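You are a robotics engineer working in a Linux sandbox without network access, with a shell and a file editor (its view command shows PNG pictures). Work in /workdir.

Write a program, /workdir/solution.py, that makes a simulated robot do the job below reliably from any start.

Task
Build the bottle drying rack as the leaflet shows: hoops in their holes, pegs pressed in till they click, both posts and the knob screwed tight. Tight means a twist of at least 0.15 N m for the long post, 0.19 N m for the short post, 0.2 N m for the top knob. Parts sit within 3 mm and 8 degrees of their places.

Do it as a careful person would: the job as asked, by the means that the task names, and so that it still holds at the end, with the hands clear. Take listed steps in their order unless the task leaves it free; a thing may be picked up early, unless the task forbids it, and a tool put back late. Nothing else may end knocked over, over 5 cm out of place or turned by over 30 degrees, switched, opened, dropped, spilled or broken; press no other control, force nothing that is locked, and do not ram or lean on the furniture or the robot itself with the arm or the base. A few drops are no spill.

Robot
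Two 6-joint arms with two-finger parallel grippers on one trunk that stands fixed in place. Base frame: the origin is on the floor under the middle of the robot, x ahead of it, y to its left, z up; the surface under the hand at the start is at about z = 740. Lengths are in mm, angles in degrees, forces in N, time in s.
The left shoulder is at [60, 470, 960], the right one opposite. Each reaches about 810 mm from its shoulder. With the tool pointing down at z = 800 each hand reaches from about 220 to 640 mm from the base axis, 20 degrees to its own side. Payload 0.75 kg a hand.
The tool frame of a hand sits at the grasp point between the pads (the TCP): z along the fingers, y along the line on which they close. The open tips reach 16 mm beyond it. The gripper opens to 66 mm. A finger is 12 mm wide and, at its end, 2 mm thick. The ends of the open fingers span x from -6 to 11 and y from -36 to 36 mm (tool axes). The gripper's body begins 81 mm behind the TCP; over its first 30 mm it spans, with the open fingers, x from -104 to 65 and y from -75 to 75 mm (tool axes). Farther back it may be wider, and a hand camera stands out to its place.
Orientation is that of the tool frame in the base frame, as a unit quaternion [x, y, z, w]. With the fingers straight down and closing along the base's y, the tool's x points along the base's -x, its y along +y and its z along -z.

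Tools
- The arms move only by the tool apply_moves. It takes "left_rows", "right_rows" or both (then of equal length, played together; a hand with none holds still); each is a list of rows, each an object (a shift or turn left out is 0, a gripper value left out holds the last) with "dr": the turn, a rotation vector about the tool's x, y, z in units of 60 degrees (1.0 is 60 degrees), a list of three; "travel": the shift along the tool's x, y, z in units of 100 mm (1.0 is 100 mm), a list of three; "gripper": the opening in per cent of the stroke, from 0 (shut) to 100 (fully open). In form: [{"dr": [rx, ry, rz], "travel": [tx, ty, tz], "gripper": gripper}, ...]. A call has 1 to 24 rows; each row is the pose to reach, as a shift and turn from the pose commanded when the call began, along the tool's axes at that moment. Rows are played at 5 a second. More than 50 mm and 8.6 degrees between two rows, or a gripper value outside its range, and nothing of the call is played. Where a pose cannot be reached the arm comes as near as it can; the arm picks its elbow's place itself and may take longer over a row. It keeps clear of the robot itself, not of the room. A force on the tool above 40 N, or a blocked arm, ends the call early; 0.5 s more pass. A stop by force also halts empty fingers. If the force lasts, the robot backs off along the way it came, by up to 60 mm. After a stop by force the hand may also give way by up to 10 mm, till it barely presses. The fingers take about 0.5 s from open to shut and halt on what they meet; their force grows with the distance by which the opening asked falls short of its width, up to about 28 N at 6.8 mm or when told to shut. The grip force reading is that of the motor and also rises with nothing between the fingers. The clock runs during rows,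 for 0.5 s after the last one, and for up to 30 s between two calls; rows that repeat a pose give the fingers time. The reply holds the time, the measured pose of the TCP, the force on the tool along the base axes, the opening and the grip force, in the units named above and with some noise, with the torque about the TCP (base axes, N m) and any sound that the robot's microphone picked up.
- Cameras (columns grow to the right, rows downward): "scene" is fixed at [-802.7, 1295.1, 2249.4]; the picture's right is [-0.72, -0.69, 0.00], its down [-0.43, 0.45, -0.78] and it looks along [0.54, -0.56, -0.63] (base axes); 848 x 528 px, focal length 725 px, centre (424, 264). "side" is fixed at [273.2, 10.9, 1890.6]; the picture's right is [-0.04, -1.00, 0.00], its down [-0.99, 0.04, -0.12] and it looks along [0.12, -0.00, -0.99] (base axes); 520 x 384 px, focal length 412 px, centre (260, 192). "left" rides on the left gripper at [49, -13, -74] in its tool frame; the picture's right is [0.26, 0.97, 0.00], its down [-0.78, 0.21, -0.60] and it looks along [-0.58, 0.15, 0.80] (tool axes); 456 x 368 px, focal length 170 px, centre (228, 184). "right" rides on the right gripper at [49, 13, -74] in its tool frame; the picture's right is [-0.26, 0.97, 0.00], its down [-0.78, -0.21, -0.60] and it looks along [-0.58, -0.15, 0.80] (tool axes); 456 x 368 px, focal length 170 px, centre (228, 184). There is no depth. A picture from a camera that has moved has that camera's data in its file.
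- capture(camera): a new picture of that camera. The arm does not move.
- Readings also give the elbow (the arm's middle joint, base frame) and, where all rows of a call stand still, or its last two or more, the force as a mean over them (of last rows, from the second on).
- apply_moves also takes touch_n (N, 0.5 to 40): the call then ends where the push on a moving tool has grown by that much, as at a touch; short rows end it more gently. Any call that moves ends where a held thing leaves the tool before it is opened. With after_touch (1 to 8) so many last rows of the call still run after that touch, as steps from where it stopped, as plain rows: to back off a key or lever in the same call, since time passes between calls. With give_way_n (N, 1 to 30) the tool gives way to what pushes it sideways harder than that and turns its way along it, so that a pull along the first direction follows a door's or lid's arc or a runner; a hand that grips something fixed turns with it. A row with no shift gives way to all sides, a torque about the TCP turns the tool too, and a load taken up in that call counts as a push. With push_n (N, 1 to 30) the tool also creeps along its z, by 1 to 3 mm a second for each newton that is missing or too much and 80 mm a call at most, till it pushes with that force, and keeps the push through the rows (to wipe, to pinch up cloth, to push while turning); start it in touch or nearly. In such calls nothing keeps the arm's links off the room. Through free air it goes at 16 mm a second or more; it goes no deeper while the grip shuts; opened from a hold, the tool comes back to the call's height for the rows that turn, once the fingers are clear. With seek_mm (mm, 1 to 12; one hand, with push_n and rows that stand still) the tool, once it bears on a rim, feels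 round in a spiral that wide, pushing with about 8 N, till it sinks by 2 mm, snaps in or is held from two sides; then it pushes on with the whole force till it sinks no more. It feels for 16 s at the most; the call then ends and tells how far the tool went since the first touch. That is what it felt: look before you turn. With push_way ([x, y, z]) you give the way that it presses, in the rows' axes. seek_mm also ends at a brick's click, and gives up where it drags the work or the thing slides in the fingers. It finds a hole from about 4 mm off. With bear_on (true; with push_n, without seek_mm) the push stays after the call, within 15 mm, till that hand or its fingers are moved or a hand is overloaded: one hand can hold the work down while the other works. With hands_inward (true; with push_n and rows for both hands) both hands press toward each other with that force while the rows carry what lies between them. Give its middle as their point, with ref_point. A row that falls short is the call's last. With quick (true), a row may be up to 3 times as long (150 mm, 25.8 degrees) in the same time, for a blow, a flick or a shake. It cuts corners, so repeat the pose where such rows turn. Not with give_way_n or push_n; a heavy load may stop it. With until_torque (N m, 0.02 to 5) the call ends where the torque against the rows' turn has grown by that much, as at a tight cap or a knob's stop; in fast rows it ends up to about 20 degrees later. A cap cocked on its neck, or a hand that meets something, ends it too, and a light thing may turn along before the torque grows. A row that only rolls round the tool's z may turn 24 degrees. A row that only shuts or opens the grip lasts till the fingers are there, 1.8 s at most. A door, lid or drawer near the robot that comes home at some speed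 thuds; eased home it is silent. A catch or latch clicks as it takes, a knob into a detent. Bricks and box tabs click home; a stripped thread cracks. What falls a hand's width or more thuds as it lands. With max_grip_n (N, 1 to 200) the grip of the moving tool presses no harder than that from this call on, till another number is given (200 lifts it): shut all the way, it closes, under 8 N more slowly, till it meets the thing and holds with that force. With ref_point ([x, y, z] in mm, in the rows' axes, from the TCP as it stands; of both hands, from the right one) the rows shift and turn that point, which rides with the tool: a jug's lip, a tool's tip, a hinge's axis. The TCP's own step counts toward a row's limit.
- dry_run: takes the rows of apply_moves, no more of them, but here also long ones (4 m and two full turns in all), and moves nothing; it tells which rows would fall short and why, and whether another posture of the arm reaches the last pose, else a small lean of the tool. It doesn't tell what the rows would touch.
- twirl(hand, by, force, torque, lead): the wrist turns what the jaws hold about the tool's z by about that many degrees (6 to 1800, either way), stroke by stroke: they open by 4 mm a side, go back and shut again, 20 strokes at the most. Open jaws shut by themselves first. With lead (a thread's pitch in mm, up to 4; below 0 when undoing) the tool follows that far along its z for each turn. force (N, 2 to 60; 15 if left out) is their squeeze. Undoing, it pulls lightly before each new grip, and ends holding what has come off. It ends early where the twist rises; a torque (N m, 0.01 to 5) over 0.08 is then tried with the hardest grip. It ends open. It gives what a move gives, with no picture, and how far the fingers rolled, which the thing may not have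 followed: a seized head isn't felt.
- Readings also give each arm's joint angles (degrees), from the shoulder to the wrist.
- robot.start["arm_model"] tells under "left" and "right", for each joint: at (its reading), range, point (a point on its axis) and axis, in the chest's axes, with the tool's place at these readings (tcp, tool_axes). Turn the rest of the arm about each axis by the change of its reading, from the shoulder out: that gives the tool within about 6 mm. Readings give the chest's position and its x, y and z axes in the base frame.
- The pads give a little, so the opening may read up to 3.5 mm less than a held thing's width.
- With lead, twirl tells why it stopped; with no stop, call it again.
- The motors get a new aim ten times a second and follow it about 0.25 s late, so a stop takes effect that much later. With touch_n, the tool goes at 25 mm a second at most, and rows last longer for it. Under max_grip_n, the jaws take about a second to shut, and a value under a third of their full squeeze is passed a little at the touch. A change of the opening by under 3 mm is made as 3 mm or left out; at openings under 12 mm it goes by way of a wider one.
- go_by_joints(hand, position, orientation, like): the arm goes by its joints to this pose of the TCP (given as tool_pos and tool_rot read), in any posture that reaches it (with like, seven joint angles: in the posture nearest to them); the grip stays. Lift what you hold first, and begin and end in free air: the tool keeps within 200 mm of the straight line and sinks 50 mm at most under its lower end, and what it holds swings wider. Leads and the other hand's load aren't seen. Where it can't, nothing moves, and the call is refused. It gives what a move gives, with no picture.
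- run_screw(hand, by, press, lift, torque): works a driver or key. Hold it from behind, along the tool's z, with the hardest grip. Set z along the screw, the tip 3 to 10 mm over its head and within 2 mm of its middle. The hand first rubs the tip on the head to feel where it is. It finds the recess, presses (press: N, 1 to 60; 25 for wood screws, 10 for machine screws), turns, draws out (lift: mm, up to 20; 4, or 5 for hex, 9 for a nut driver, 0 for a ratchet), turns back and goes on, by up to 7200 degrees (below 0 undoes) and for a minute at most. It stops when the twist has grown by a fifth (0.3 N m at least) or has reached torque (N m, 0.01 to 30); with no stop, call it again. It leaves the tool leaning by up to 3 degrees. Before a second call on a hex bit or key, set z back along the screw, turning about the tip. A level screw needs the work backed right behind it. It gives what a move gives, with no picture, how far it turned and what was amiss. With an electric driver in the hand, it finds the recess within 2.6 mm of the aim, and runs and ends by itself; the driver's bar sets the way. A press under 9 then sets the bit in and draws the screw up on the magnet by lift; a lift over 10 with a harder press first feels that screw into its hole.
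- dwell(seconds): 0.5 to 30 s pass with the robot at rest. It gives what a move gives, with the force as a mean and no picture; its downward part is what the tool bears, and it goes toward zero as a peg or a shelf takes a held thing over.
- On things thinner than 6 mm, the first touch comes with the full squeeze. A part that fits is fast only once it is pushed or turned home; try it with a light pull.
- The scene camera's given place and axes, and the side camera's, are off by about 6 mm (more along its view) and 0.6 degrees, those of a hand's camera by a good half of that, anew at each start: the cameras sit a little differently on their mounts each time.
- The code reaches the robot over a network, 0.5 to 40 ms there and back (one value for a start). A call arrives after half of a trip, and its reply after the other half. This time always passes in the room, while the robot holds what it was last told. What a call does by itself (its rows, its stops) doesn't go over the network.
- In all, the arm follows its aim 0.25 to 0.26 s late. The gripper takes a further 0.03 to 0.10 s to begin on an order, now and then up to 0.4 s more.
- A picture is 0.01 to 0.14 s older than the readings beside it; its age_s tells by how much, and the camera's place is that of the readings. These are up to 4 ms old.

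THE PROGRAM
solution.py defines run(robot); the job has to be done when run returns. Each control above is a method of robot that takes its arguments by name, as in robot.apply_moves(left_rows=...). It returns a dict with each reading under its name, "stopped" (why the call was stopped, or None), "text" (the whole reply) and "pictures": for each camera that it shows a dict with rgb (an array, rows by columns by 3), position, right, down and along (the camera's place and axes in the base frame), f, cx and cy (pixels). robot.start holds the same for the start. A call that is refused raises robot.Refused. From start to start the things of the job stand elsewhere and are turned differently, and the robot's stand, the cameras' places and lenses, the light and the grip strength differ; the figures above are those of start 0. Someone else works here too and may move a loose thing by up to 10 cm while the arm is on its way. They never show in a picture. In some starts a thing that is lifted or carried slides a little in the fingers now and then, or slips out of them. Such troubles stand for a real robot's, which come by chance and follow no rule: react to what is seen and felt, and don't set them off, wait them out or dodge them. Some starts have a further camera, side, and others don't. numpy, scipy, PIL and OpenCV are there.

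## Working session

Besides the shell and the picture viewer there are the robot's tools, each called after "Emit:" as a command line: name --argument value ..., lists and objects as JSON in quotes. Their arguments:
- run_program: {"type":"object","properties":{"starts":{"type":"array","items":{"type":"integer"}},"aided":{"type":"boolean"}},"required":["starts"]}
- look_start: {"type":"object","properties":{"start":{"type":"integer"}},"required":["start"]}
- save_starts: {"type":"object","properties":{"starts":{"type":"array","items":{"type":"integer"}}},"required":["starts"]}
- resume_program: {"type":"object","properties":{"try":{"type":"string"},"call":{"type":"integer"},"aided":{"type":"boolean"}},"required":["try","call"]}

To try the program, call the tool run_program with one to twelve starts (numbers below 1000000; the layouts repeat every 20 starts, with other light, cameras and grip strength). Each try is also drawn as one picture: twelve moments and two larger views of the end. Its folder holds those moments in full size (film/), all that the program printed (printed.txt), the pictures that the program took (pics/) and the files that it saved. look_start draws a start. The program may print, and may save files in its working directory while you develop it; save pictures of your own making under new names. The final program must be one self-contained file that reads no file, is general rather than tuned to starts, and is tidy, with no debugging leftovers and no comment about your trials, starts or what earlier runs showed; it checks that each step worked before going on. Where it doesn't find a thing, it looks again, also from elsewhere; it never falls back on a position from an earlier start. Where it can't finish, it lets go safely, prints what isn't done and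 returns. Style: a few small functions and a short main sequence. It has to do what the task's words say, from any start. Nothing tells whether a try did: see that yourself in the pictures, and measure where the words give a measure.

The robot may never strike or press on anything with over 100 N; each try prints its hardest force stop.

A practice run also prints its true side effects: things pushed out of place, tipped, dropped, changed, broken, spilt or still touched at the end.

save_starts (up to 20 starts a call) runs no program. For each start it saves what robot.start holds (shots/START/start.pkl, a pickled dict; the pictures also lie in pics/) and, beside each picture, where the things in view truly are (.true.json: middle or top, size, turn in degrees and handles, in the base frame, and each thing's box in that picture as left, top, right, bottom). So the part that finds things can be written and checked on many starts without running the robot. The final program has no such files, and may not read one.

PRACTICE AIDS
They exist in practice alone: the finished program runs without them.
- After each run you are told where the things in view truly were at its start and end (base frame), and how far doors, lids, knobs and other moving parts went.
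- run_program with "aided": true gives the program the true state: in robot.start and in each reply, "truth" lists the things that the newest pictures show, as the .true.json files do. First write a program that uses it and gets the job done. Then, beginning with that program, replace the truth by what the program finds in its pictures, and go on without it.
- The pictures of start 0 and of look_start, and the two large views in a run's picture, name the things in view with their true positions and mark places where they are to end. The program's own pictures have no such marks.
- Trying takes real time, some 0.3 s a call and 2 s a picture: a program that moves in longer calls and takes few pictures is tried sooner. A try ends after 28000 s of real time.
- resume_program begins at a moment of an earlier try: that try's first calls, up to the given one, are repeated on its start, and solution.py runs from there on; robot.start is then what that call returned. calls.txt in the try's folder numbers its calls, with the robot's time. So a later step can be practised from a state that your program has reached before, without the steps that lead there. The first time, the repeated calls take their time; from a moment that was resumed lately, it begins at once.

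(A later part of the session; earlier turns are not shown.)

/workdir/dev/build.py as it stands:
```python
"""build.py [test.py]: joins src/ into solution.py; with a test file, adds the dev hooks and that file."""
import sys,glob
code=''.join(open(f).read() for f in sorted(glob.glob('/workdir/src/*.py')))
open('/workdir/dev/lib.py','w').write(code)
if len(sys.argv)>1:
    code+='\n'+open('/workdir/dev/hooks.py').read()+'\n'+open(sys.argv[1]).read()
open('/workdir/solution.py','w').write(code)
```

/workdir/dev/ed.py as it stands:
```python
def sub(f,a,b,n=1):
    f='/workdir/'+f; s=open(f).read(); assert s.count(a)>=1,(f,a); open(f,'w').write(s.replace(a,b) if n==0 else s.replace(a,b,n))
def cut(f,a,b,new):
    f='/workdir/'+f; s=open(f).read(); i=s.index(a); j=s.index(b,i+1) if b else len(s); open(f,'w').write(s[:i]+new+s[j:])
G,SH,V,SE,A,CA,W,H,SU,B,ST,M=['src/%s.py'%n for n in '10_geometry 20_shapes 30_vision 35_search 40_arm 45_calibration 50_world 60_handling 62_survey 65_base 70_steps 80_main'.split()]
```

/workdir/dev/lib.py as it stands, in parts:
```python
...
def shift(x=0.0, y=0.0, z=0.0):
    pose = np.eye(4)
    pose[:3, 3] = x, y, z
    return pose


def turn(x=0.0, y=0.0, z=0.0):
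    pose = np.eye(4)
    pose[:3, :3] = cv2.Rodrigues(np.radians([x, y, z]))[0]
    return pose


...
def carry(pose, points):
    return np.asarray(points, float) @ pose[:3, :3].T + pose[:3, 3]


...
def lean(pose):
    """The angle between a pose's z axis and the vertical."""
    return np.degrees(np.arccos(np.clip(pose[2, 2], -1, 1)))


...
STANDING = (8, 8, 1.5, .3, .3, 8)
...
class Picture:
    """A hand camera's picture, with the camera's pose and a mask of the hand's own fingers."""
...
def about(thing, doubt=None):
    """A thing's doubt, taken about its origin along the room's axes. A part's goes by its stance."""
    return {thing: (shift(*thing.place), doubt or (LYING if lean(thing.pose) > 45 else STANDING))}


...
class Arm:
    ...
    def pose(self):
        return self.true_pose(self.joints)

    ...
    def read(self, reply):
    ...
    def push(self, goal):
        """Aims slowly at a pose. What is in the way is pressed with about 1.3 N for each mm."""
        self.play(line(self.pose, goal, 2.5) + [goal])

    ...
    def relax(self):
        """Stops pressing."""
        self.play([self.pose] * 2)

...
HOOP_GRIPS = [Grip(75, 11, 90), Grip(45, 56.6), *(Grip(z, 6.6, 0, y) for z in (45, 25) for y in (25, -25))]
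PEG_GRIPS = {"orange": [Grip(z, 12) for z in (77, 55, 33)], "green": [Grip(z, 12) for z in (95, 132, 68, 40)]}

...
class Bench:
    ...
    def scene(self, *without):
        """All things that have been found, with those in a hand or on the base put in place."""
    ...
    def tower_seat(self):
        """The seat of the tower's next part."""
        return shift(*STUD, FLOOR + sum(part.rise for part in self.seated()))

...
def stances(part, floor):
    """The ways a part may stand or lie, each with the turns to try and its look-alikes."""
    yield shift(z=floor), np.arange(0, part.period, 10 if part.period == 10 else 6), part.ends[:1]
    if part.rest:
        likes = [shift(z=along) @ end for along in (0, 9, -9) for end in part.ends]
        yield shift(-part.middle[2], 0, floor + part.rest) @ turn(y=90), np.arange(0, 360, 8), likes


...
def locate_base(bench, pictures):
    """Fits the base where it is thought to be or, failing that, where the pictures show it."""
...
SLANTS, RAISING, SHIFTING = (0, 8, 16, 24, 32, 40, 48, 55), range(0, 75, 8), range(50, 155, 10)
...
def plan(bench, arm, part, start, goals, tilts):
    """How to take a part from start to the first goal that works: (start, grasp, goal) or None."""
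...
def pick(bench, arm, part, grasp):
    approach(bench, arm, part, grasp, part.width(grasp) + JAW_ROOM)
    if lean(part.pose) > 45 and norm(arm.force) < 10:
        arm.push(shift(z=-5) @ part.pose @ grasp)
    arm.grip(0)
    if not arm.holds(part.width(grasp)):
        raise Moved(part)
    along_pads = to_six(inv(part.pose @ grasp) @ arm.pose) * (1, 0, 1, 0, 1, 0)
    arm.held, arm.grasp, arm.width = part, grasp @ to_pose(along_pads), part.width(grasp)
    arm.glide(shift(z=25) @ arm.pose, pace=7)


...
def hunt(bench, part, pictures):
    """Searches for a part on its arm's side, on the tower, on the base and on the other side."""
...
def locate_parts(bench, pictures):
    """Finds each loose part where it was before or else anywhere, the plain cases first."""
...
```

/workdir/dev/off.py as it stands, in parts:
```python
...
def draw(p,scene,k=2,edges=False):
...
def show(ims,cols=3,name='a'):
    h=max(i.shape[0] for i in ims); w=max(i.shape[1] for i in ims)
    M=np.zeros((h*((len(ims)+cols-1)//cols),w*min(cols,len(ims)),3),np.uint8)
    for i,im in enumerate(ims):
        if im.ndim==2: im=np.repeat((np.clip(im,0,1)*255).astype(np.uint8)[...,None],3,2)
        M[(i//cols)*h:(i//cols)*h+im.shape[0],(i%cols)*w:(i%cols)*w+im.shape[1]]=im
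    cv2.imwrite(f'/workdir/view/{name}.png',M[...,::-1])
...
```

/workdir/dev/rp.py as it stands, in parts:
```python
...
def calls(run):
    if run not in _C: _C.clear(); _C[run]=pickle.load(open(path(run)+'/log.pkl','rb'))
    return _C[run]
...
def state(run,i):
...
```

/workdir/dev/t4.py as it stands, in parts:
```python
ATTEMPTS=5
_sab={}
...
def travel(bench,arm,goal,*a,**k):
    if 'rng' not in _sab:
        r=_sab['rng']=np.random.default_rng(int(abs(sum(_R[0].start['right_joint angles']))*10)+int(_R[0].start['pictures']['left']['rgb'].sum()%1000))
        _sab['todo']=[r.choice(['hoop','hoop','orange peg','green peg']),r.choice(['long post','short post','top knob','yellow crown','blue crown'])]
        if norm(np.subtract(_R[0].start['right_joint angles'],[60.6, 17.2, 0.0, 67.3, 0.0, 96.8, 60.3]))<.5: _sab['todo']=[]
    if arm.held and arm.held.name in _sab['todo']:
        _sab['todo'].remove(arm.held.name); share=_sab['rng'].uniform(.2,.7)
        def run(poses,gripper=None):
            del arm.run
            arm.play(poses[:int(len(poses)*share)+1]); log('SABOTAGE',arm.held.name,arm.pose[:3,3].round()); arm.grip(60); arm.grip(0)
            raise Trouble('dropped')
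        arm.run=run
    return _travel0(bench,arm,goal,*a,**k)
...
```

Emit:
run_program --starts '[220,224,241,243,245,248,252,256]' --aided true

```text
start 220: the program ran to its end; ended at 1365 s after 810 calls; force stops 1, the hardest at 41 N; side effects: none; picture: runs/027_start220/film.png
truly, at the start (base frame, mm): rack base middle [428.0, 7.0, 755.0], turned -84.0 degrees; lid hoop middle [379.0, 459.0, 783.0], turned -109.0 degrees; lid hoop middle [356.0, 392.0, 783.0], turned -109.0 degrees; lid hoop middle [333.0, 326.0, 783.0], turned -109.0 degrees; yellow crown middle [385.0, -275.0, 761.0], turned -90.0 degrees; blue crown middle [417.0, -370.0, 761.0], turned 78.0 degrees; long green peg middle [535.0, 405.0, 817.0], turned -109.0 degrees; long green peg middle [512.0, 339.0, 817.0], turned -109.0 degrees; long green peg middle [490.0, 273.0, 817.0], turned -109.0 degrees; short orange peg middle [469.0, 428.0, 789.0], turned -109.0 degrees; short orange peg middle [446.0, 362.0, 789.0], turned -109.0 degrees; short orange peg middle [423.0, 295.0, 789.0], turned -109.0 degrees; long post middle [525.0, -245.0, 804.0], turned -90.0 degrees; short post middle [363.0, -499.0, 753.0], turned 149.0 degrees; top knob middle [465.0, -241.0, 761.0], turned 119.0 degrees; peg insert middle [422.0, 370.0, 749.0], turned -109.0 degrees
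truly, at the end (base frame, mm): rack base middle [408.0, 17.0, 755.0], turned -119.0 degrees; lid hoop middle [299.0, -82.0, 795.0], turned -119.0 degrees; lid hoop middle [338.0, -13.0, 795.0], turned -119.0 degrees; lid hoop middle [318.0, -48.0, 795.0], turned -119.0 degrees; yellow crown middle [392.0, -94.0, 868.0], turned -29.0 degrees; blue crown middle [392.0, -94.0, 937.0], turned 152.0 degrees; long green peg middle [459.0, 5.0, 829.0], turned -153.0 degrees; long green peg middle [523.0, 118.0, 829.0], turned -138.0 degrees; long green peg middle [491.0, 62.0, 829.0], turned -118.0 degrees; short orange peg middle [376.0, 52.0, 801.0], turned -168.0 degrees; short orange peg middle [440.0, 165.0, 802.0], turned -145.0 degrees; short orange peg middle [408.0, 108.0, 802.0], turned -125.0 degrees; long post middle [392.0, -95.0, 817.0], turned -6.0 degrees; short post middle [392.0, -95.0, 906.0], turned 109.0 degrees; top knob middle [392.0, -95.0, 951.0], turned -77.0 degrees; peg insert middle [424.0, 369.0, 749.0], turned -109.0 degrees
set_hoop: dropped
screw_on: dropped
screw_on: the right arm stopped in row 1 (right hand): the force on the tool passed its limit at 41 N (the readings are from after the stop); the commanded pose is now the measured one

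start 224: the program ran to its end; ended at 1266 s after 766 calls; force stops 0; side effects: none; picture: runs/027_start224/film.png
truly, at the start (base frame, mm): rack base middle [382.0, 36.0, 755.0], turned -93.0 degrees; lid hoop middle [293.0, 451.0, 783.0], turned -88.0 degrees; lid hoop middle [295.0, 381.0, 783.0], turned -88.0 degrees; lid hoop middle [297.0, 311.0, 783.0], turned -88.0 degrees; yellow crown middle [335.0, -275.0, 761.0], turned -90.0 degrees; blue crown middle [355.0, -385.0, 761.0], turned -90.0 degrees; long green peg middle [458.0, 455.0, 817.0], turned -88.0 degrees; long green peg middle [460.0, 385.0, 817.0], turned -88.0 degrees; long green peg middle [461.0, 315.0, 817.0], turned -88.0 degrees; short orange peg middle [388.0, 453.0, 789.0], turned -88.0 degrees; short orange peg middle [390.0, 383.0, 789.0], turned -88.0 degrees; short orange peg middle [391.0, 313.0, 789.0], turned -88.0 degrees; long post middle [475.0, -245.0, 804.0], turned -90.0 degrees; short post middle [595.0, -287.0, 753.0], turned 132.0 degrees; top knob middle [361.0, -499.0, 756.0], turned 97.0 degrees; peg insert middle [365.0, 383.0, 749.0], turned -88.0 degrees
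truly, at the end (base frame, mm): rack base middle [351.0, 31.0, 755.0], turned -104.0 degrees; lid hoop middle [292.0, -16.0, 795.0], turned -104.0 degrees; lid hoop middle [282.0, -54.0, 795.0], turned -104.0 degrees; lid hoop middle [273.0, -93.0, 795.0], turned -104.0 degrees; yellow crown middle [365.0, -81.0, 868.0], turned -14.0 degrees; blue crown middle [366.0, -80.0, 937.0], turned -13.0 degrees; long green peg middle [434.0, 160.0, 829.0], turned -122.0 degrees; long green peg middle [419.0, 97.0, 829.0], turned -106.0 degrees; long green peg middle [403.0, 34.0, 829.0], turned -135.0 degrees; short orange peg middle [342.0, 183.0, 802.0], turned -135.0 degrees; short orange peg middle [326.0, 120.0, 801.0], turned -134.0 degrees; short orange peg middle [311.0, 57.0, 802.0], turned 123.0 degrees; long post middle [365.0, -80.0, 817.0], turned 3.0 degrees; short post middle [365.0, -80.0, 906.0], turned -17.0 degrees; top knob middle [365.0, -80.0, 951.0], turned 142.0 degrees; peg insert middle [364.0, 382.0, 749.0], turned -89.0 degrees
press_peg: dropped
screw_on: dropped

start 241: the program ran to its end; ended at 1346 s after 815 calls; force stops 0; side effects: none; picture: runs/027_start241/film.png
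truly, at the start (base frame, mm): rack base middle [565.0, 74.0, 755.0], turned -99.0 degrees; lid hoop middle [409.0, 486.0, 783.0], turned -85.0 degrees; lid hoop middle [415.0, 417.0, 783.0], turned -85.0 degrees; lid hoop middle [421.0, 347.0, 783.0], turned -85.0 degrees; yellow crown middle [467.0, -219.0, 761.0], turned 97.0 degrees; blue crown middle [455.0, -335.0, 761.0], turned -90.0 degrees; long green peg middle [573.0, 500.0, 817.0], turned -85.0 degrees; long green peg middle [579.0, 431.0, 817.0], turned -85.0 degrees; long green peg middle [585.0, 361.0, 817.0], turned -85.0 degrees; short orange peg middle [504.0, 494.0, 789.0], turned -85.0 degrees; short orange peg middle [510.0, 425.0, 789.0], turned -85.0 degrees; short orange peg middle [516.0, 355.0, 789.0], turned -85.0 degrees; long post middle [575.0, -195.0, 804.0], turned -90.0 degrees; short post middle [461.0, -446.0, 753.0], turned 126.0 degrees; top knob middle [536.0, -415.0, 756.0], turned -44.0 degrees; peg insert middle [485.0, 423.0, 749.0], turned -85.0 degrees
truly, at the end (base frame, mm): rack base middle [372.0, 24.0, 755.0], turned -94.0 degrees; lid hoop middle [321.0, -33.0, 795.0], turned -94.0 degrees; lid hoop middle [319.0, -73.0, 795.0], turned -94.0 degrees; lid hoop middle [316.0, -113.0, 795.0], turned -94.0 degrees; yellow crown middle [405.0, -83.0, 868.0], turned -2.0 degrees; blue crown middle [405.0, -84.0, 937.0], turned -3.0 degrees; long green peg middle [432.0, 165.0, 829.0], turned -145.0 degrees; long green peg middle [428.0, 100.0, 829.0], turned -147.0 degrees; long green peg middle [423.0, 35.0, 829.0], turned -121.0 degrees; short orange peg middle [337.0, 171.0, 801.0], turned -142.0 degrees; short orange peg middle [333.0, 106.0, 802.0], turned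 -124.0 degrees; short orange peg middle [328.0, 42.0, 802.0], turned -162.0 degrees; long post middle [405.0, -84.0, 817.0], turned -96.0 degrees; short post middle [405.0, -84.0, 906.0], turned -84.0 degrees; top knob middle [405.0, -84.0, 951.0], turned 68.0 degrees; peg insert middle [483.0, 422.0, 749.0], turned -85.0 degrees
press_peg: dropped
set_crown: dropped
set_crown: the yellow crown is not where it was seen

start 243: the program ran to its end; ended at 1155 s after 673 calls; force stops 0; side effects: none; picture: runs/027_start243/film.png
truly, at the start (base frame, mm): rack base middle [498.0, -58.0, 755.0], turned 92.0 degrees; lid hoop middle [343.0, 339.0, 783.0], turned -84.0 degrees; lid hoop middle [350.0, 269.0, 783.0], turned -84.0 degrees; lid hoop middle [358.0, 199.0, 783.0], turned -84.0 degrees; yellow crown middle [392.0, -361.0, 761.0], turned -43.0 degrees; blue crown middle [405.0, -485.0, 761.0], turned -90.0 degrees; long green peg middle [507.0, 357.0, 817.0], turned -84.0 degrees; long green peg middle [514.0, 288.0, 817.0], turned -84.0 degrees; long green peg middle [522.0, 218.0, 817.0], turned -84.0 degrees; short orange peg middle [437.0, 349.0, 789.0], turned -84.0 degrees; short orange peg middle [445.0, 280.0, 789.0], turned -84.0 degrees; short orange peg middle [453.0, 210.0, 789.0], turned -84.0 degrees; long post middle [525.0, -345.0, 804.0], turned -90.0 degrees; short post middle [326.0, -581.0, 753.0], turned -30.0 degrees; top knob middle [593.0, -282.0, 756.0], turned 116.0 degrees; peg insert middle [420.0, 277.0, 749.0], turned -84.0 degrees
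truly, at the end (base frame, mm): rack base middle [376.0, -58.0, 755.0], turned -100.0 degrees; lid hoop middle [307.0, -188.0, 795.0], turned 80.0 degrees; lid hoop middle [314.0, -149.0, 795.0], turned 80.0 degrees; lid hoop middle [321.0, -110.0, 795.0], turned 80.0 degrees; yellow crown middle [403.0, -268.0, 764.0], turned -4.0 degrees; blue crown middle [405.0, -485.0, 761.0], turned -90.0 degrees; long green peg middle [450.0, 76.0, 829.0], turned -144.0 degrees; long green peg middle [439.0, 12.0, 829.0], turned -133.0 degrees; long green peg middle [429.0, -52.0, 829.0], turned -146.0 degrees; short orange peg middle [357.0, 92.0, 801.0], turned -128.0 degrees; short orange peg middle [346.0, 28.0, 801.0], turned -105.0 degrees; short orange peg middle [335.0, -36.0, 802.0], turned -164.0 degrees; long post middle [398.0, -168.0, 817.0], turned 12.0 degrees; short post middle [326.0, -581.0, 753.0], turned -30.0 degrees; top knob middle [512.0, -480.0, 761.0], turned -23.0 degrees; tree insert middle [440.0, -420.0, 744.0], turned -90.0 degrees
press_peg: dropped
set_crown: dropped
set_crown: no yellow crown is to be seen
set_crown: no yellow crown is to be seen
set_crown: no yellow crown is to be seen
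set_crown: no yellow crown is to be seen
Not done: set_crown failed 5 times. Not in place: [yellow crown, blue crown, top knob, short post]

start 245: the program ran to its end; ended at 1304 s after 772 calls; force stops 0; side effects: none; picture: runs/027_start245/film.png
truly, at the start (base frame, mm): rack base middle [464.0, -21.0, 755.0], turned -179.0 degrees; lid hoop middle [368.0, 347.0, 783.0], turned -103.0 degrees; lid hoop middle [352.0, 279.0, 783.0], turned -103.0 degrees; lid hoop middle [336.0, 210.0, 783.0], turned -103.0 degrees; yellow crown middle [404.0, -351.0, 761.0], turned -16.0 degrees; blue crown middle [449.0, -476.0, 761.0], turned 140.0 degrees; long green peg middle [528.0, 310.0, 817.0], turned -103.0 degrees; long green peg middle [513.0, 242.0, 817.0], turned -103.0 degrees; long green peg middle [497.0, 173.0, 817.0], turned -103.0 degrees; short orange peg middle [460.0, 326.0, 789.0], turned -103.0 degrees; short orange peg middle [444.0, 257.0, 789.0], turned -103.0 degrees; short orange peg middle [429.0, 189.0, 789.0], turned -103.0 degrees; long post middle [525.0, -345.0, 804.0], turned -90.0 degrees; short post middle [455.0, -615.0, 753.0], turned 123.0 degrees; top knob middle [610.0, -242.0, 756.0], turned -56.0 degrees; peg insert middle [420.0, 263.0, 749.0], turned -103.0 degrees
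truly, at the end (base frame, mm): rack base middle [375.0, -47.0, 755.0], turned -105.0 degrees; lid hoop middle [293.0, -170.0, 795.0], turned -105.0 degrees; lid hoop middle [304.0, -131.0, 795.0], turned -105.0 degrees; lid hoop middle [314.0, -92.0, 795.0], turned -105.0 degrees; yellow crown middle [386.0, -159.0, 868.0], turned 166.0 degrees; blue crown middle [386.0, -158.0, 937.0], turned -106.0 degrees; long green peg middle [461.0, 80.0, 829.0], turned -115.0 degrees; long green peg middle [444.0, 17.0, 829.0], turned -135.0 degrees; long green peg middle [427.0, -45.0, 829.0], turned -132.0 degrees; short orange peg middle [369.0, 105.0, 802.0], turned -124.0 degrees; short orange peg middle [352.0, 42.0, 802.0], turned -135.0 degrees; short orange peg middle [335.0, -20.0, 802.0], turned -169.0 degrees; long post middle [386.0, -159.0, 817.0], turned 13.0 degrees; short post middle [386.0, -159.0, 906.0], turned 173.0 degrees; top knob middle [386.0, -159.0, 951.0], turned 162.0 degrees; tree insert middle [440.0, -420.0, 744.0], turned -90.0 degrees
set_hoop: the left arm stopped in row 5 (left hand): the held thing left the tool; the commanded pose is now the measured one
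press_peg: dropped
set_crown: dropped
screw_on: the short post is not where it was seen

start 248: the program ran to its end; ended at 1625 s after 968 calls; force stops 0; side effects: none; picture: runs/027_start248/film.png
truly, at the start (base frame, mm): rack base middle [508.0, -129.0, 755.0], turned -89.0 degrees; lid hoop middle [401.0, 290.0, 783.0], turned -95.0 degrees; lid hoop middle [395.0, 220.0, 783.0], turned -95.0 degrees; lid hoop middle [388.0, 150.0, 783.0], turned -95.0 degrees; yellow crown middle [435.0, -425.0, 761.0], turned -90.0 degrees; blue crown middle [455.0, -535.0, 761.0], turned -90.0 degrees; long green peg middle [565.0, 275.0, 817.0], turned -95.0 degrees; long green peg middle [559.0, 205.0, 817.0], turned -95.0 degrees; long green peg middle [553.0, 136.0, 817.0], turned -95.0 degrees; short orange peg middle [496.0, 281.0, 789.0], turned -95.0 degrees; short orange peg middle [489.0, 212.0, 789.0], turned -95.0 degrees; short orange peg middle [483.0, 142.0, 789.0], turned -95.0 degrees; long post middle [575.0, -395.0, 804.0], turned -90.0 degrees; short post middle [711.0, -376.0, 753.0], turned 24.0 degrees; top knob middle [367.0, -255.0, 756.0], turned -148.0 degrees; red tape gun middle [504.0, 719.0, 769.0], turned 10.0 degrees
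truly, at the end (base frame, mm): rack base middle [384.0, -87.0, 755.0], turned -93.0 degrees; lid hoop middle [331.0, -225.0, 795.0], turned -93.0 degrees; lid hoop middle [333.0, -185.0, 795.0], turned -93.0 degrees; lid hoop middle [335.0, -145.0, 795.0], turned -93.0 degrees; yellow crown middle [419.0, -194.0, 868.0], turned -92.0 degrees; blue crown middle [419.0, -193.0, 937.0], turned -91.0 degrees; long green peg middle [441.0, 55.0, 829.0], turned -126.0 degrees; long green peg middle [438.0, -9.0, 829.0], turned -120.0 degrees; long green peg middle [435.0, -74.0, 829.0], turned -46.0 degrees; short orange peg middle [346.0, 60.0, 801.0], turned -127.0 degrees; short orange peg middle [343.0, -5.0, 802.0], turned -124.0 degrees; short orange peg middle [340.0, -70.0, 801.0], turned -131.0 degrees; long post middle [419.0, -194.0, 817.0], turned 21.0 degrees; short post middle [419.0, -194.0, 906.0], turned -178.0 degrees; top knob middle [419.0, -194.0, 951.0], turned 2.0 degrees; tree insert middle [482.0, -475.0, 744.0], turned -89.0 degrees
press_peg: dropped
press_peg: the right arm stopped in row 12 (right hand): the held thing left the tool; the commanded pose is now the measured one
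set_crown: dropped
screw_on: the right arm stopped in row 9 (right hand): the held thing left the tool; the commanded pose is now the measured one

start 252: the program ran to its end; ended at 1195 s after 710 calls; force stops 0; side effects: none; picture: runs/027_start252/film.png
truly, at the start (base frame, mm): rack base middle [450.0, -40.0, 755.0], turned -86.0 degrees; lid hoop middle [315.0, 402.0, 783.0], turned -95.0 degrees; lid hoop middle [309.0, 332.0, 783.0], turned -95.0 degrees; lid hoop middle [302.0, 262.0, 783.0], turned -95.0 degrees; yellow crown middle [335.0, -325.0, 761.0], turned -90.0 degrees; blue crown middle [355.0, -435.0, 761.0], turned -90.0 degrees; long green peg middle [479.0, 386.0, 817.0], turned -95.0 degrees; long green peg middle [473.0, 317.0, 817.0], turned -95.0 degrees; long green peg middle [467.0, 247.0, 817.0], turned -95.0 degrees; short orange peg middle [410.0, 393.0, 789.0], turned -95.0 degrees; short orange peg middle [403.0, 323.0, 789.0], turned -95.0 degrees; short orange peg middle [397.0, 253.0, 789.0], turned -95.0 degrees; long post middle [475.0, -295.0, 804.0], turned -90.0 degrees; short post middle [292.0, -27.0, 753.0], turned -145.0 degrees; top knob middle [351.0, -525.0, 756.0], turned 52.0 degrees; peg insert middle [378.0, 325.0, 749.0], turned -95.0 degrees
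truly, at the end (base frame, mm): rack base middle [319.0, 6.0, 755.0], turned -114.0 degrees; lid hoop middle [252.0, -30.0, 795.0], turned -114.0 degrees; lid hoop middle [236.0, -67.0, 795.0], turned -114.0 degrees; lid hoop middle [220.0, -104.0, 795.0], turned 66.0 degrees; yellow crown middle [313.0, -107.0, 868.0], turned -112.0 degrees; blue crown middle [314.0, -107.0, 937.0], turned -23.0 degrees; long green peg middle [424.0, 118.0, 829.0], turned -116.0 degrees; long green peg middle [397.0, 59.0, 829.0], turned -115.0 degrees; long green peg middle [371.0, -1.0, 829.0], turned -117.0 degrees; short orange peg middle [336.0, 157.0, 802.0], turned -130.0 degrees; short orange peg middle [310.0, 97.0, 801.0], turned -120.0 degrees; short orange peg middle [284.0, 38.0, 801.0], turned -132.0 degrees; long post middle [313.0, -106.0, 817.0], turned 12.0 degrees; short post middle [313.0, -106.0, 906.0], turned 56.0 degrees; top knob middle [313.0, -106.0, 951.0], turned -137.0 degrees; tree insert middle [390.0, -370.0, 744.0], turned -90.0 degrees
set_hoop: dropped
set_crown: dropped

start 256: the program ran to its end; ended at 1199 s after 702 calls; force stops 0; side effects: none; picture: runs/027_start256/film.png
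truly, at the start (base frame, mm): rack base middle [506.0, -49.0, 755.0], turned -94.0 degrees; lid hoop middle [421.0, 401.0, 783.0], turned -104.0 degrees; lid hoop middle [404.0, 333.0, 783.0], turned -104.0 degrees; lid hoop middle [388.0, 265.0, 783.0], turned -104.0 degrees; yellow crown middle [483.0, -331.0, 761.0], turned 171.0 degrees; blue crown middle [455.0, -435.0, 761.0], turned -90.0 degrees; long green peg middle [582.0, 361.0, 817.0], turned -104.0 degrees; long green peg middle [565.0, 293.0, 817.0], turned -104.0 degrees; long green peg middle [548.0, 225.0, 817.0], turned -104.0 degrees; short orange peg middle [514.0, 378.0, 789.0], turned -104.0 degrees; short orange peg middle [497.0, 310.0, 789.0], turned -104.0 degrees; short orange peg middle [480.0, 242.0, 789.0], turned -104.0 degrees; long post middle [575.0, -295.0, 804.0], turned -90.0 degrees; short post middle [575.0, -370.0, 784.0], turned -90.0 degrees; top knob middle [658.0, -109.0, 756.0], turned -148.0 degrees; peg insert middle [472.0, 316.0, 749.0], turned -104.0 degrees
truly, at the end (base frame, mm): rack base middle [413.0, -33.0, 755.0], turned -94.0 degrees; lid hoop middle [363.0, -90.0, 795.0], turned -94.0 degrees; lid hoop middle [360.0, -129.0, 795.0], turned 86.0 degrees; lid hoop middle [358.0, -170.0, 795.0], turned 86.0 degrees; yellow crown middle [446.0, -140.0, 868.0], turned 177.0 degrees; blue crown middle [447.0, -140.0, 937.0], turned -93.0 degrees; long green peg middle [472.0, 109.0, 829.0], turned -163.0 degrees; long green peg middle [468.0, 44.0, 829.0], turned -140.0 degrees; long green peg middle [464.0, -21.0, 829.0], turned -121.0 degrees; short orange peg middle [377.0, 115.0, 801.0], turned -146.0 degrees; short orange peg middle [373.0, 50.0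, 802.0], turned -136.0 degrees; short orange peg middle [369.0, -15.0, 801.0], turned -94.0 degrees; long post middle [446.0, -140.0, 817.0], turned 39.0 degrees; short post middle [446.0, -140.0, 906.0], turned -7.0 degrees; top knob middle [447.0, -140.0, 951.0], turned 93.0 degrees; tree insert middle [490.0, -370.0, 744.0], turned -90.0 degrees
press_peg: dropped
screw_on: dropped
```

```bash
cd /workdir; grep -l "left the tool" runs/*/printed.txt | while read f; do echo "$f: $(grep -c 'left the tool' $f) $(grep 'left the tool' $f | cut -d: -f1 | tr '\n' ' ')"; done; n=$(grep -n "SABOTAGE yellow" runs/027_start243/log.txt | head -1 | cut -d: -f1); sed -n "$n,+14p" runs/027_start243/log.txt | cut -c1-190; cat src/20_shapes.py
```

```text
runs/016_start103/printed.txt: 1 start_thread 
runs/016_start104/printed.txt: 1 start_thread 
runs/016_start106/printed.txt: 1 start_thread 
runs/016_start114/printed.txt: 1 start_thread 
runs/019_start10/printed.txt: 1 set_crown 
runs/021_start27/printed.txt: 1 press_peg 
runs/021_start34/printed.txt: 2 press_peg press_peg 
runs/022_start46/printed.txt: 1 set_hoop 
runs/022_start49/printed.txt: 1 press_peg 
runs/023_start203/printed.txt: 1 screw_on 
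runs/023_start204/printed.txt: 1 screw_on 
runs/025_start211/printed.txt: 1 screw_on 
runs/025_start217/printed.txt: 1 set_hoop 
runs/027_start245/printed.txt: 1 set_hoop 
runs/027_start248/printed.txt: 2 press_peg screw_on 
 555   920    SABOTAGE yellow crown [ 411. -247.  889.]
 556   921      !! ['heard: thud'] None
 556   921    grip ('tips', array([872.9, 873. ]))
 557   923   TROUBLE in travel dropped
 557   923  recover 1
 589   977    hunt -> ('yellow crown', '0.27', array([ 401., -258.,  741.,   86.,    0.]), [([403.0, -268.0, 764.0], -4.0, 26)]) 
 589   977    hunt -> ('yellow crown', '0.27', array([ 401., -258.,  741.,   86.,    0.]), [([403.0, -268.0, 764.0], -4.0, 26)]) 
 589   977   locate_parts -> [('yellow crown', None), ('short post', array([ 290., -559.,  755.,   97.,   91.]))] base [371.7 -55.7 740.5 -99.4   0.4] cpu5
 589   977  recover -> ok cpu6
 589   977  TROUBLE in set_crown no yellow crown is to be seen
 589   977  recover 2
 617  1028    hunt -> ('yellow crown', '0.29', array([ 400., -259.,  742.,   87.,    0.]), [([403.0, -268.0, 764.0], -4.0, 26)]) 
 617  1028    hunt -> ('yellow crown', '0.29', array([ 400., -259.,  742.,   87.,    0.]), [([403.0, -268.0, 764.0], -4.0, 26)]) 
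 617  1028   locate_parts -> [('yellow crown', None), ('short post', array([ 290., -558.,  756.,  122.,   91.]))] base [371.6 -55.7 740.8 -99.4   0.4] cpu6
 617  1028  recover -> ok cpu7
# ------------------------------------------------------------------ shapes
# A shape is a list of convex pieces, each (corner points, colour).

FLAT = ("white", "slate", "paper")
PLAIN = ("grey", "steel")
FLOOR, RIM, SOCKET_TOP = 18.0, 22.4, 30.0
BASE_HALF = (180.0, 90.0)
HOOP_SLOTS = [(x, -47.0) for x in (60.0, 100.0, 140.0)]
PEG_SLOTS = {colour: [(x, y) for x in (-15.0, -80.0, -145.0)]
             for colour, y in (("orange", -45.0), ("green", 50.0))}
STUD = (105.0, 40.0)
PIN = 12.0
PEG_LENGTH = {"orange": 87.0, "green": 142.0}
POST_BODY = {"long post": 95.0, "short post": 55.0}
STUD_LENGTH = 24.0
HUB = 14.0
CROWN_ARM = {"yellow": (38.4, 52.6), "blue": (25.1, 38.5)}
MAT_HALF, INSERT_HALF = (126.5, 118.5), (108.5, 126.5)
STROKE = 66.0


def rod(start, end, radius, end_radius=None, sides=24):
    start, end = np.array(start, float), np.array(end, float)
    axis = (end - start) / norm(end - start)
    first = np.cross(axis, [1, 0, 0] if abs(axis[0]) < 0.9 else [0, 1, 0])
    first /= norm(first)
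    angles = np.linspace(0, 2 * np.pi, sides, endpoint=False)
    ring = np.outer(np.cos(angles), first) + np.outer(np.sin(angles), np.cross(axis, first))
    return np.r_[start + radius * ring, end + (end_radius or radius) * ring]


def lathe(profile, at=(0.0, 0.0)):
    """The corner points of an upright round piece with these (height, radius) pairs."""
    return np.concatenate([rod((*at, z), (*at, z + 1), radius)[:24] for z, radius in profile])


def block(x, y, z):
    return np.array(list(itertools.product(x, y, z)), float)


def tube(points, radius, colour):
    return [(rod(a, b, radius, sides=12), colour) for a, b in zip(points, points[1:])]


def base_shape():
    tray = np.r_[block((-180, 180), (-90, 90), (6, FLOOR)), block((-179, 179), (-89, 89), [RIM])]
    sockets = [((x, y + side), "teal") for x, y in HOOP_SLOTS for side in (-25, 25)]
    sockets += [(at, colour) for colour, slots in PEG_SLOTS.items() for at in slots]
    return [(tray, "white")] + [(lathe([(FLOOR, 8.8), (SOCKET_TOP, 8.8)], at), colour)
                                for at, colour in sockets]


def tray_shape(half_x, half_y):
    corners = itertools.product((12 - half_x, half_x - 12), (12 - half_y, half_y - 12))
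    return [(np.concatenate([lathe([(2, 12), (9, 12)], at) for at in corners]), "slate")]


def insert_shape():
    sleeves = itertools.product((-70, 0, 70), (-95, -45, 25, 95))
    return tray_shape(*INSERT_HALF) + [(lathe([(6, 7), (18, 7)], at), "slate") for at in sleeves]


def hoop_shape():
    grip = np.r_[block((-5.5, 5.5), (-11, 11), (62, 73)), block((-4.5, 4.5), (-12, 12), (61, 74))]
    pieces = [(grip, "glossy teal")]
    for side in (-1, 1):
        bend = [(0, side * (13.5 + 11.5 * np.cos(a)), 57.5 + 11.5 * np.sin(a))
                for a in np.radians([0, 30, 60, 90])]
        leg = [(0, side * 25, 0), (0, side * 25, PIN + 1), *bend, (0, side * 10, 69)]
        pieces += tube(leg, 3.3, "glossy teal")
    return pieces


def peg_shape(colour):
    dome = [(PEG_LENGTH[colour] - 6 + 6 * np.sin(a), 5.9 * np.cos(a)) for a in (0, .5, 1, 1.4)]
    return [(lathe([(PIN + 3, 6.15)] + dome), colour), (lathe([(PIN, 8.95), (PIN + 3, 8.95)]), colour),
            (lathe([(0, 2.6), (1.5, 3.9), (PIN, 3.9)]), colour)]


def post_shape(name):
    top = POST_BODY[name]
    return [(lathe([(0, 13), (top, 13)]), "grey"),
            (lathe([(top, 4.2), (top + STUD_LENGTH, 4.2)]), "steel")]


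def crown_shape(colour):
    knee, tip = CROWN_ARM[colour]
    pieces = [(lathe([(0, 15.8), (HUB, 15.8)]), colour)]
    for angle in (45, 135, 225, 315):
        arm = carry(turn(z=angle), [(12, 0, 6), (knee, 0, 7), (tip, 0, 30)])
        pieces += tube(arm, 3.2, colour)
    return pieces


def knob_shape():
    return [(lathe([(0, 16), (26, 16), (32, 11)]), "glossy teal")]


def leaflet_shape():
    return [(np.r_[block((0, 3), (-210, 210), [3]), block((150, 153), (-210, 210), [310])], "paper")]


def skin(pieces, spacing):
    """Points all over the surfaces of convex pieces."""
    found = []
    for points in pieces:
        count = int(norm(np.ptp(points, axis=0)) / spacing) + 1
        first, second = np.triu_indices(count + 1)
        weights = np.c_[first, second - first, count - second] / count
        found.append((weights @ points[ConvexHull(points, qhull_options="QJ").simplices]).reshape(-1, 3))
    found = np.concatenate(found)
    return found[np.unique(np.round(found / spacing) @ (1e6, 1e3, 1), return_index=True)[1]]


def finger_pieces(opening):
    """The wedges of the two fingers, then their roots, in the tool frame."""
    wedge = np.r_[block((8.1, -1.8), (0.1, 1.9), [15.9]), block([18.6], (6.6, 24.5), [-36]),
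                  block([-20.1], (5.1, 16), [-36])]
    knuckle = np.r_[wedge[4:], block((27, -29), (7, 30), (-44, -60))]
    root = block((20, -29), (8, 30), (-58, -76))
    return [(piece + [0, opening / 2, 0]) * [1, side, 1]
            for piece in (wedge, knuckle, root) for side in (-1, 1)]


FINGER_SKIN = np.r_[skin(finger_pieces(0)[1:2], 3), skin(finger_pieces(0)[3::2], 8)]
BODY_SKIN = skin([block((-104, 65), (-75, 75), (-81, -111)), block((25, 78), (-38, 38), (-58, -81)),
                  block((-45, 45), (-45, 45), (-111, -240))], 10)


def hand_skin(opening):
    finger = FINGER_SKIN + (0, min(opening, STROKE) / 2, 0)
    return np.r_[finger, finger * (1, -1, 1), BODY_SKIN]


class Thing:
    """Something on the table. Its pose is None until it is found."""

    def __init__(self, name, shape, pose=None):
        self.name, self.shape, self.pose = name, shape, pose
        self.seat = None     # its pose on the base, once it is in place
        self.carrier = self  # the base, once it is fast on it

    def skin(self):
        return np.concatenate([skin([points], 6 if colour in FLAT else 3) for points, colour in self.shape])

    @property
    def place(self):
        return self.pose[:3, 3]

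    def __repr__(self):
        return self.name
```

View /workdir/runs/027_start243/film.png

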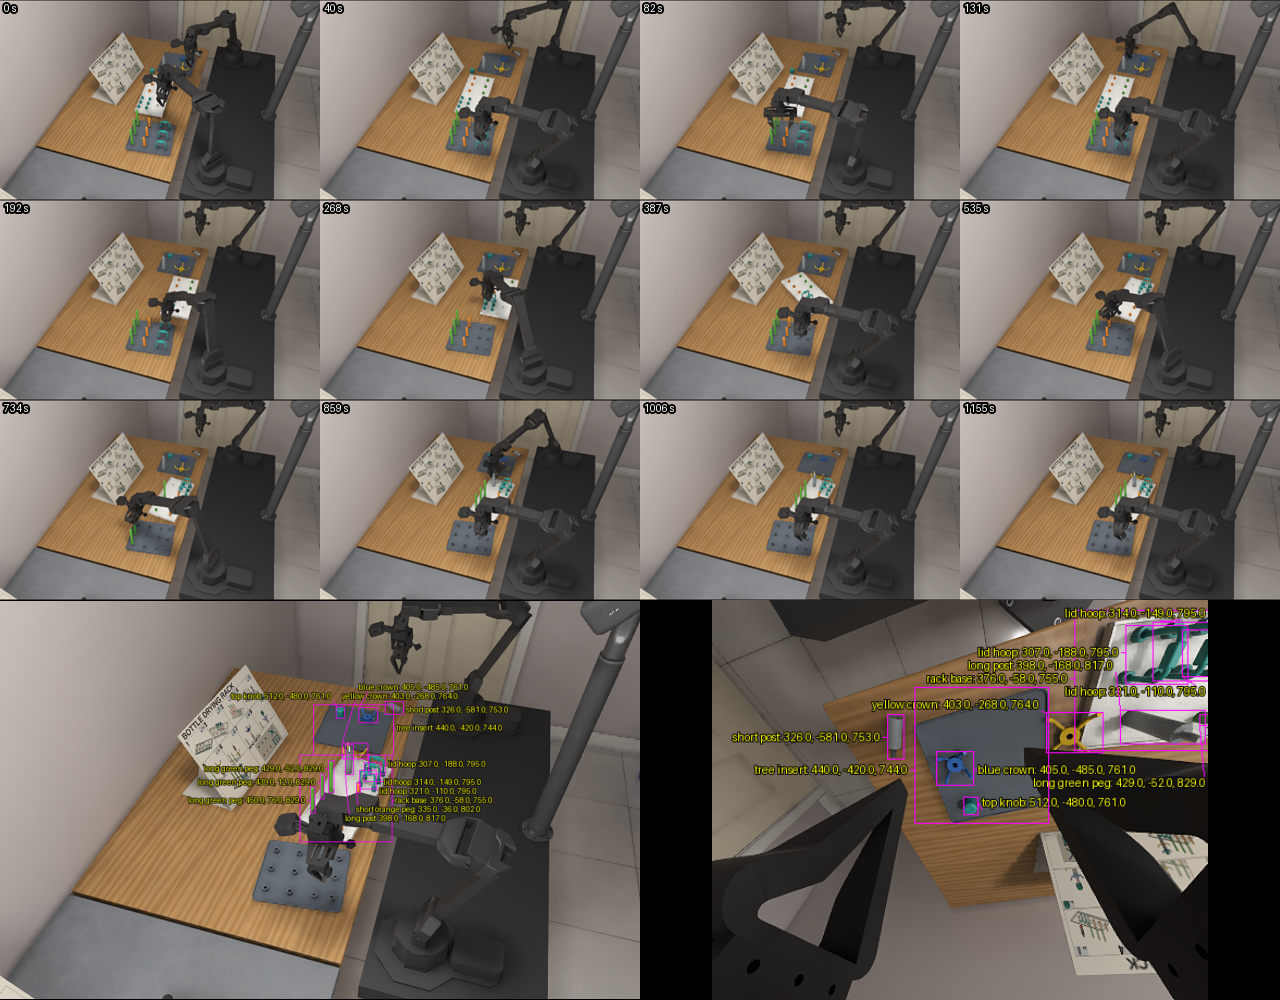

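```bash
cd /workdir/dev; cat ../src/35_search.py | sed -n 30,69p; cat > e.py <<'E'
from ed import *
sub(W,'''    yield shift(z=floor), np.arange(0, part.period, 10 if part.period == 10 else 6), part.ends[:1]
''','''    likes = part.ends[:1] if part.rest else part.ends[:1] + PROPPED
    yield shift(z=floor), np.arange(0, part.period, 10 if part.period == 10 else 6), likes
''')
sub(W,'''PEG_GRIPS = ''','''PROPPED = [shift(z=6) @ turn(z=way) @ turn(y=20) @ turn(z=-way) for way in range(0, 360, 45)]  # on something's edge
PEG_GRIPS = ''')
sub(V,'lean(thing.pose) > 45 else STANDING','lean(thing.pose) > 8 else STANDING')
E
python3 e.py; cd ..; python3 dev/build.py dev/t0.py; cd dev; cat > x6.py <<'E'
from rp import *
run=sys.argv[1]; C=calls(run)
for lo,hi in ((558,590),(590,618),(618,646)):
    idx=[i for i in range(lo,hi) if C[i][0]=='capture']
    B,_,_=state(run,idx[-1]); P=[]
    for i in idx:
        a=B.left if C[i][1]['camera']=='left' else B.right
        a.read(next(c[2] for c in C[i::-1] if a.name+'_tool_pos' in c[2])); P.append(Picture(C[i][2]['pictures'][a.name],a))
    part=B.crowns[0]; part.pose=None; t=time.time()
    locate_base(B,P); locate_parts(B,P); 
    print(part.pose is not None and (carry(part.pose,(0,0,15)),lean(part.pose),part.pose[:3,2]*100),time.time()-t, hunt(B,part,P)[0])
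    if part.pose is not None:
        for tilts in (SLANTS,RAISING):
            w=plan(B,B.right,part,part.pose,[B.base.pose@B.tower_seat()],tilts); print(w and (180-lean(w[1]),180-lean(w[0]@w[1])))
show([draw(p,B.scene()) for p in P[:6]])
E
python3 x6.py 027_start243
```

```text
        pixels = picture.pixels(seen)
        inside = (abs(pixels - picture.centre) < picture.centre).all(2) & (seen[..., 2] > 40)
        weight = inside * sample(free, pixels) * ramp(norm(seen, axis=2), 900, 300)
        total, count = total + weight * sample(picture.tint(colour), pixels), count + weight
    wide = 2 * int(slack / GRID) + 1
    view = (total / count).astype(np.float32)
    if colour in ("grey", "orange"):
        view = cv2.morphologyEx(view, cv2.MORPH_TOPHAT, np.ones((17, 17)))
    return cv2.GaussianBlur(cv2.dilate(np.minimum(view, 1), np.ones((wide, wide))), (0, 0), 0.7 + slack / GRID / 2)


def search(pictures, shape, stance, yaws, area, known=(), slack=0.0, count=3):
    """The poses in the area (x, x, y, y) at which the shape's colours fit best, best first.

    Where known things of a like colour cover the pictures, these do not count.
    """
    alike = {"paper", *(colour for _, colour in shape), *ALIKE.get(shape[0][1], ())}
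    known = [Thing(t.name, [piece for piece in t.shape if piece[1] in alike], t.pose) for t in known]
    views = [(picture, np.float32((paint(picture, known)[0] < 0) & ~picture.room)) for picture in pictures]
    marks = [(carry(stance, point), colour, weight) for point, colour, weight in probes(shape)]
    border = int(max(norm(mark[0][:2]) for mark in marks) / GRID) + 2
    xs, ys = (np.arange(low - border * GRID, high + border * GRID, GRID) for low, high in (area[:2], area[2:]))
    rows, columns = len(ys) - 2 * border, len(xs) - 2 * border
    layers, scores = {}, np.zeros((len(yaws), rows, columns), np.float32)
    for point, colour, weight in marks:
        key = colour, 4 * round(point[2] / 4)
        if key not in layers:
            layers[key] = layer(views, *key, xs, ys, slack)
        for score, yaw in zip(scores, yaws):
            x, y = np.round(carry(turn(z=yaw), point)[:2] / GRID).astype(int) + border
            score += weight * layers[key][y:y + rows, x:x + columns]
    best, found = scores.max(0) / sum(mark[2] for mark in marks), []
    for _ in range(count):
        y, x = np.unravel_index(best.argmax(), best.shape)
        pose = shift(xs[x + border], ys[y + border]) @ turn(z=yaws[scores[:, y, x].argmax()]) @ stance
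        found.append((float(best[y, x]), pose))
        cv2.circle(best, (int(x), int(y)), 8, -1, -1)
    return found


(array([ 400. , -264.6,  764.1]), np.float64(26.030435769598647), array([ -9.3, -42.9,  89.9])) 7.966800212860107 0.659146076084551
(np.float64(24.0), np.float64(4.38643579988215))
(np.float64(24.0), np.float64(4.38643579988215))
(array([ 400.2, -264.8,  765.1]), np.float64(24.995176299484147), array([ -7.9, -41.5,  90.6])) 9.609338521957397 0.6907670748753786
(np.float64(16.0), np.float64(9.357516304081884))
(np.float64(16.0), np.float64(9.357516304081884))
(array([ 399.9, -264.4,  764.4]), np.float64(26.07767944674972), array([ -9. , -43. ,  89.8])) 45.6943244934082 0.6674563199115915
(np.float64(24.0), np.float64(4.253139732987137))
(np.float64(24.0), np.float64(4.253139732987137))
```

```bash
cd /workdir; n=$(grep -n "passed its limit" runs/027_start220/log.txt | head -1 | cut -d: -f1); sed -n "$((n-16)),+40p" runs/027_start220/log.txt | cut -c1-170; grep -hE "left the tool|hunt|SABOT" runs/027_start24[58]/log.txt | cut -c1-170
```

```text
 494   824     put_down [ 526.  -480.9  740.   105.     0. ]
 495   826       SABOTAGE short post [ 394. -522.  839.]
 496   828       grip ('tips', array([827.9, 821.3]))
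 497   829      TROUBLE in travel dropped
 497   829  recover 1
 530   886    hunt -> ('short post', '0.69', array([ 446., -595.,  753.,  -12.,   90.]), [([405.0, -569.0, 753.0], 50.0, 90)]) cpu7
 530   886   locate_parts -> [('short post', array([ 446., -595.,  753.,  -12.,   90.]))] base [ 429.9   17.1  739.3 -116.2    0.1] cpu9
 530   886  recover -> ok cpu11
 530   886  screw_on short post
 530   886    plan -> none 
 530   886     pick ('right', 'short post', array([ 446.2, -595.2,  752.6,  168.5,   89.5]), 'tilt 56', array([-4.,  0., 50.]))
 533   906      glance short post 0.93/135 d[-2.9  0.6  1.3  0.8]
 535   907      glance short post 0.90/283 d[-0.1  0.   0.   1.2]
 537   911      push 
 538   912      push -> F [-14.2   3.7  20.2] T -0.28 open 42.8 
 538   912      grip ('tips', array([743.4, 744.5]))
 539   913        !! [] stopped in row 1 (right hand): the force on the tool passed its limit at 41 N (the readings are from after the stop); the commanded pose is now th
 539   913       TROUBLE in move the right arm stopped in row 1 (right hand): the force on the tool passed its limit at 41 N (the readings are from after the stop); the c
 539   913  recover 2
 572   972   locate_parts -> [('short post', array([ 443., -603.,  751.,  107.,   88.]))] base [ 430.1   16.8  739.6 -116.2    0.1] 
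 572   972  recover -> ok cpu4
 572   972  screw_on short post
 572   972    plan -> none 
 572   972     pick ('right', 'short post', array([ 443.1, -603.1,  751.4, -137.5,   88.2]), 'tilt 64', array([-8.,  0., 51.]))
 575   984      glance short post 0.90/132 d[-3.2  1.2  0.4  1.4]
 577   986      glance short post 0.94/270 d[-0.2 -0.   1.5  7. ]
 578   988      grip ('tips', array([757. , 743.3]))
 580   991     pick -> F [ 2.3  1.1 -2.9] T -0.01 open 24.4 
 580   991     put_down [ 526.  -480.9  740.   105.     0. ]
 583   998      check_grip -> ('short post 0.95/133 d[-0.  -0.3 -1.1  0.1]', 'slid', array([-0.3,  0.1, -1.1]), '0') 
 584  1000      push foot [ 105.9 -387.2 -106.3]
 585  1002      push -> foot [ 108.3 -384.9 -112.4]F [-6.4  1.6  7.2] T -0.02 open 24.4 
 588  1006     put_down -> done 
 588  1006    bring_near -> ('short post', True) 
 588  1006    pick ('right', 'short post', array([ 528.4, -480.1,  740.1,    0.1,    0.7]), 'tilt 0', array([ 0.,  0., 47.]))
 591  1015     glance short post 0.95/88 d[0.  0.3 0.3 0.6]
 593  1016     glance short post 0.97/195 d[-0.1 -0.3  0.   1.5]
 595  1020     grip ('tips', array([769.1, 769.3]))
 597  1023    pick -> F [-0.2  0.1 -3.3] T 0.01 open 24.6 
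 597  1023    pecks short post
 600  1031    glance rack base 0.86/292 d[-0.1  0.9 -0.2  0.2]
  47    85    hunt -> ('short post', '0.84', array([ 486., -642.,  754.,  171.,   89.]), [([455.0, -615.0, 753.0], 123.0, 90)]) cpu5
 100   178      !! [] stopped in row 5 (left hand): the held thing left the tool; the commanded pose is now the measured one
 100   178     TROUBLE in move the left arm stopped in row 5 (left hand): the held thing left the tool; the commanded pose is now the measured one
 237   421    SABOTAGE orange peg [368.  35. 870.]
 481   797    SABOTAGE yellow crown [ 414. -239.  903.]
 572   958    hunt -> ('short post', '0.84', array([ 545., -659.,  754., -104.,   90.]), [([503.0, -645.0, 753.0], -121.0, 90)]) 
  47    86    hunt -> ('short post', '0.80', array([ 668., -399.,  752.,  -14.,   92.]), [([711.0, -376.0, 753.0], 24.0, 90)]) cpu5
 380   626    SABOTAGE green peg [487. -14. 879.]
 415   685    hunt -> ('green peg', '0.94', array([502., -22., 750., 148.,  91.]), [([560.0, 286.0, 817.0], -94.0, 0), ([556.0, 216.0, 817.0], -93.0, 0), ([563.0, -55.0, 
 425   713        !! [] stopped in row 12 (right hand): the held thing left the tool; the commanded pose is now the measured one
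 425   713       TROUBLE in move the right arm stopped in row 12 (right hand): the held thing left the tool; the commanded pose is now the measured one
 458   769    hunt -> ('green peg', '0.92', array([ 603., -182.,  746.,  131.,   91.]), [([560.0, 286.0, 817.0], -94.0, 0), ([556.0, 216.0, 817.0], -93.0, 0), ([637.0, -2
 772  1299    SABOTAGE blue crown [ 477. -414.  920.]
 834  1402       !! ['heard: thud'] stopped in row 9 (right hand): the held thing left the tool; the commanded pose is now the measured one
 834  1402      TROUBLE in move the right arm stopped in row 9 (right hand): the held thing left the tool; the commanded pose is now the measured one
```

```bash
cd /workdir/dev; cat > e.py <<'E'
from ed import *
sub(H,'''        arm.push(shift(z=-5) @ part.pose @ grasp)
''','''        arm.push(shift(z=-5) @ part.pose @ grasp)
    if norm(arm.force) > 10:
        arm.relax()
''')
E
python3 e.py; sed -e "s/^ATTEMPTS=5/ATTEMPTS=5/" -e "s/_sab\['todo'\]=\[r.choice(\['hoop'.*/_sab['todo']=[r.choice(['hoop','orange peg','green peg']),r.choice(['yellow crown','blue crown']),r.choice(['long post','short post','top knob'])]/" -e "s/uniform(.2,.7)/uniform(.45,1)/" t4.py | grep -v "right_joint angles'\],\[60.6" > t5.py; cat t5.py | head -14; cd ..; python3 dev/build.py dev/t5.py
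```

```text
ATTEMPTS=5
_sab={}
_travel0=travel
def travel(bench,arm,goal,*a,**k):
    if 'rng' not in _sab:
        r=_sab['rng']=np.random.default_rng(int(abs(sum(_R[0].start['right_joint angles']))*10)+int(_R[0].start['pictures']['left']['rgb'].sum()%1000))
        _sab['todo']=[r.choice(['hoop','orange peg','green peg']),r.choice(['yellow crown','blue crown']),r.choice(['long post','short post','top knob'])]
    if arm.held and arm.held.name in _sab['todo']:
        _sab['todo'].remove(arm.held.name); share=_sab['rng'].uniform(.45,1)
        def run(poses,gripper=None):
            del arm.run
            arm.play(poses[:int(len(poses)*share)+1]); log('SABOTAGE',arm.held.name,arm.pose[:3,3].round()); arm.grip(60); arm.grip(0)
            raise Trouble('dropped')
        arm.run=run
```

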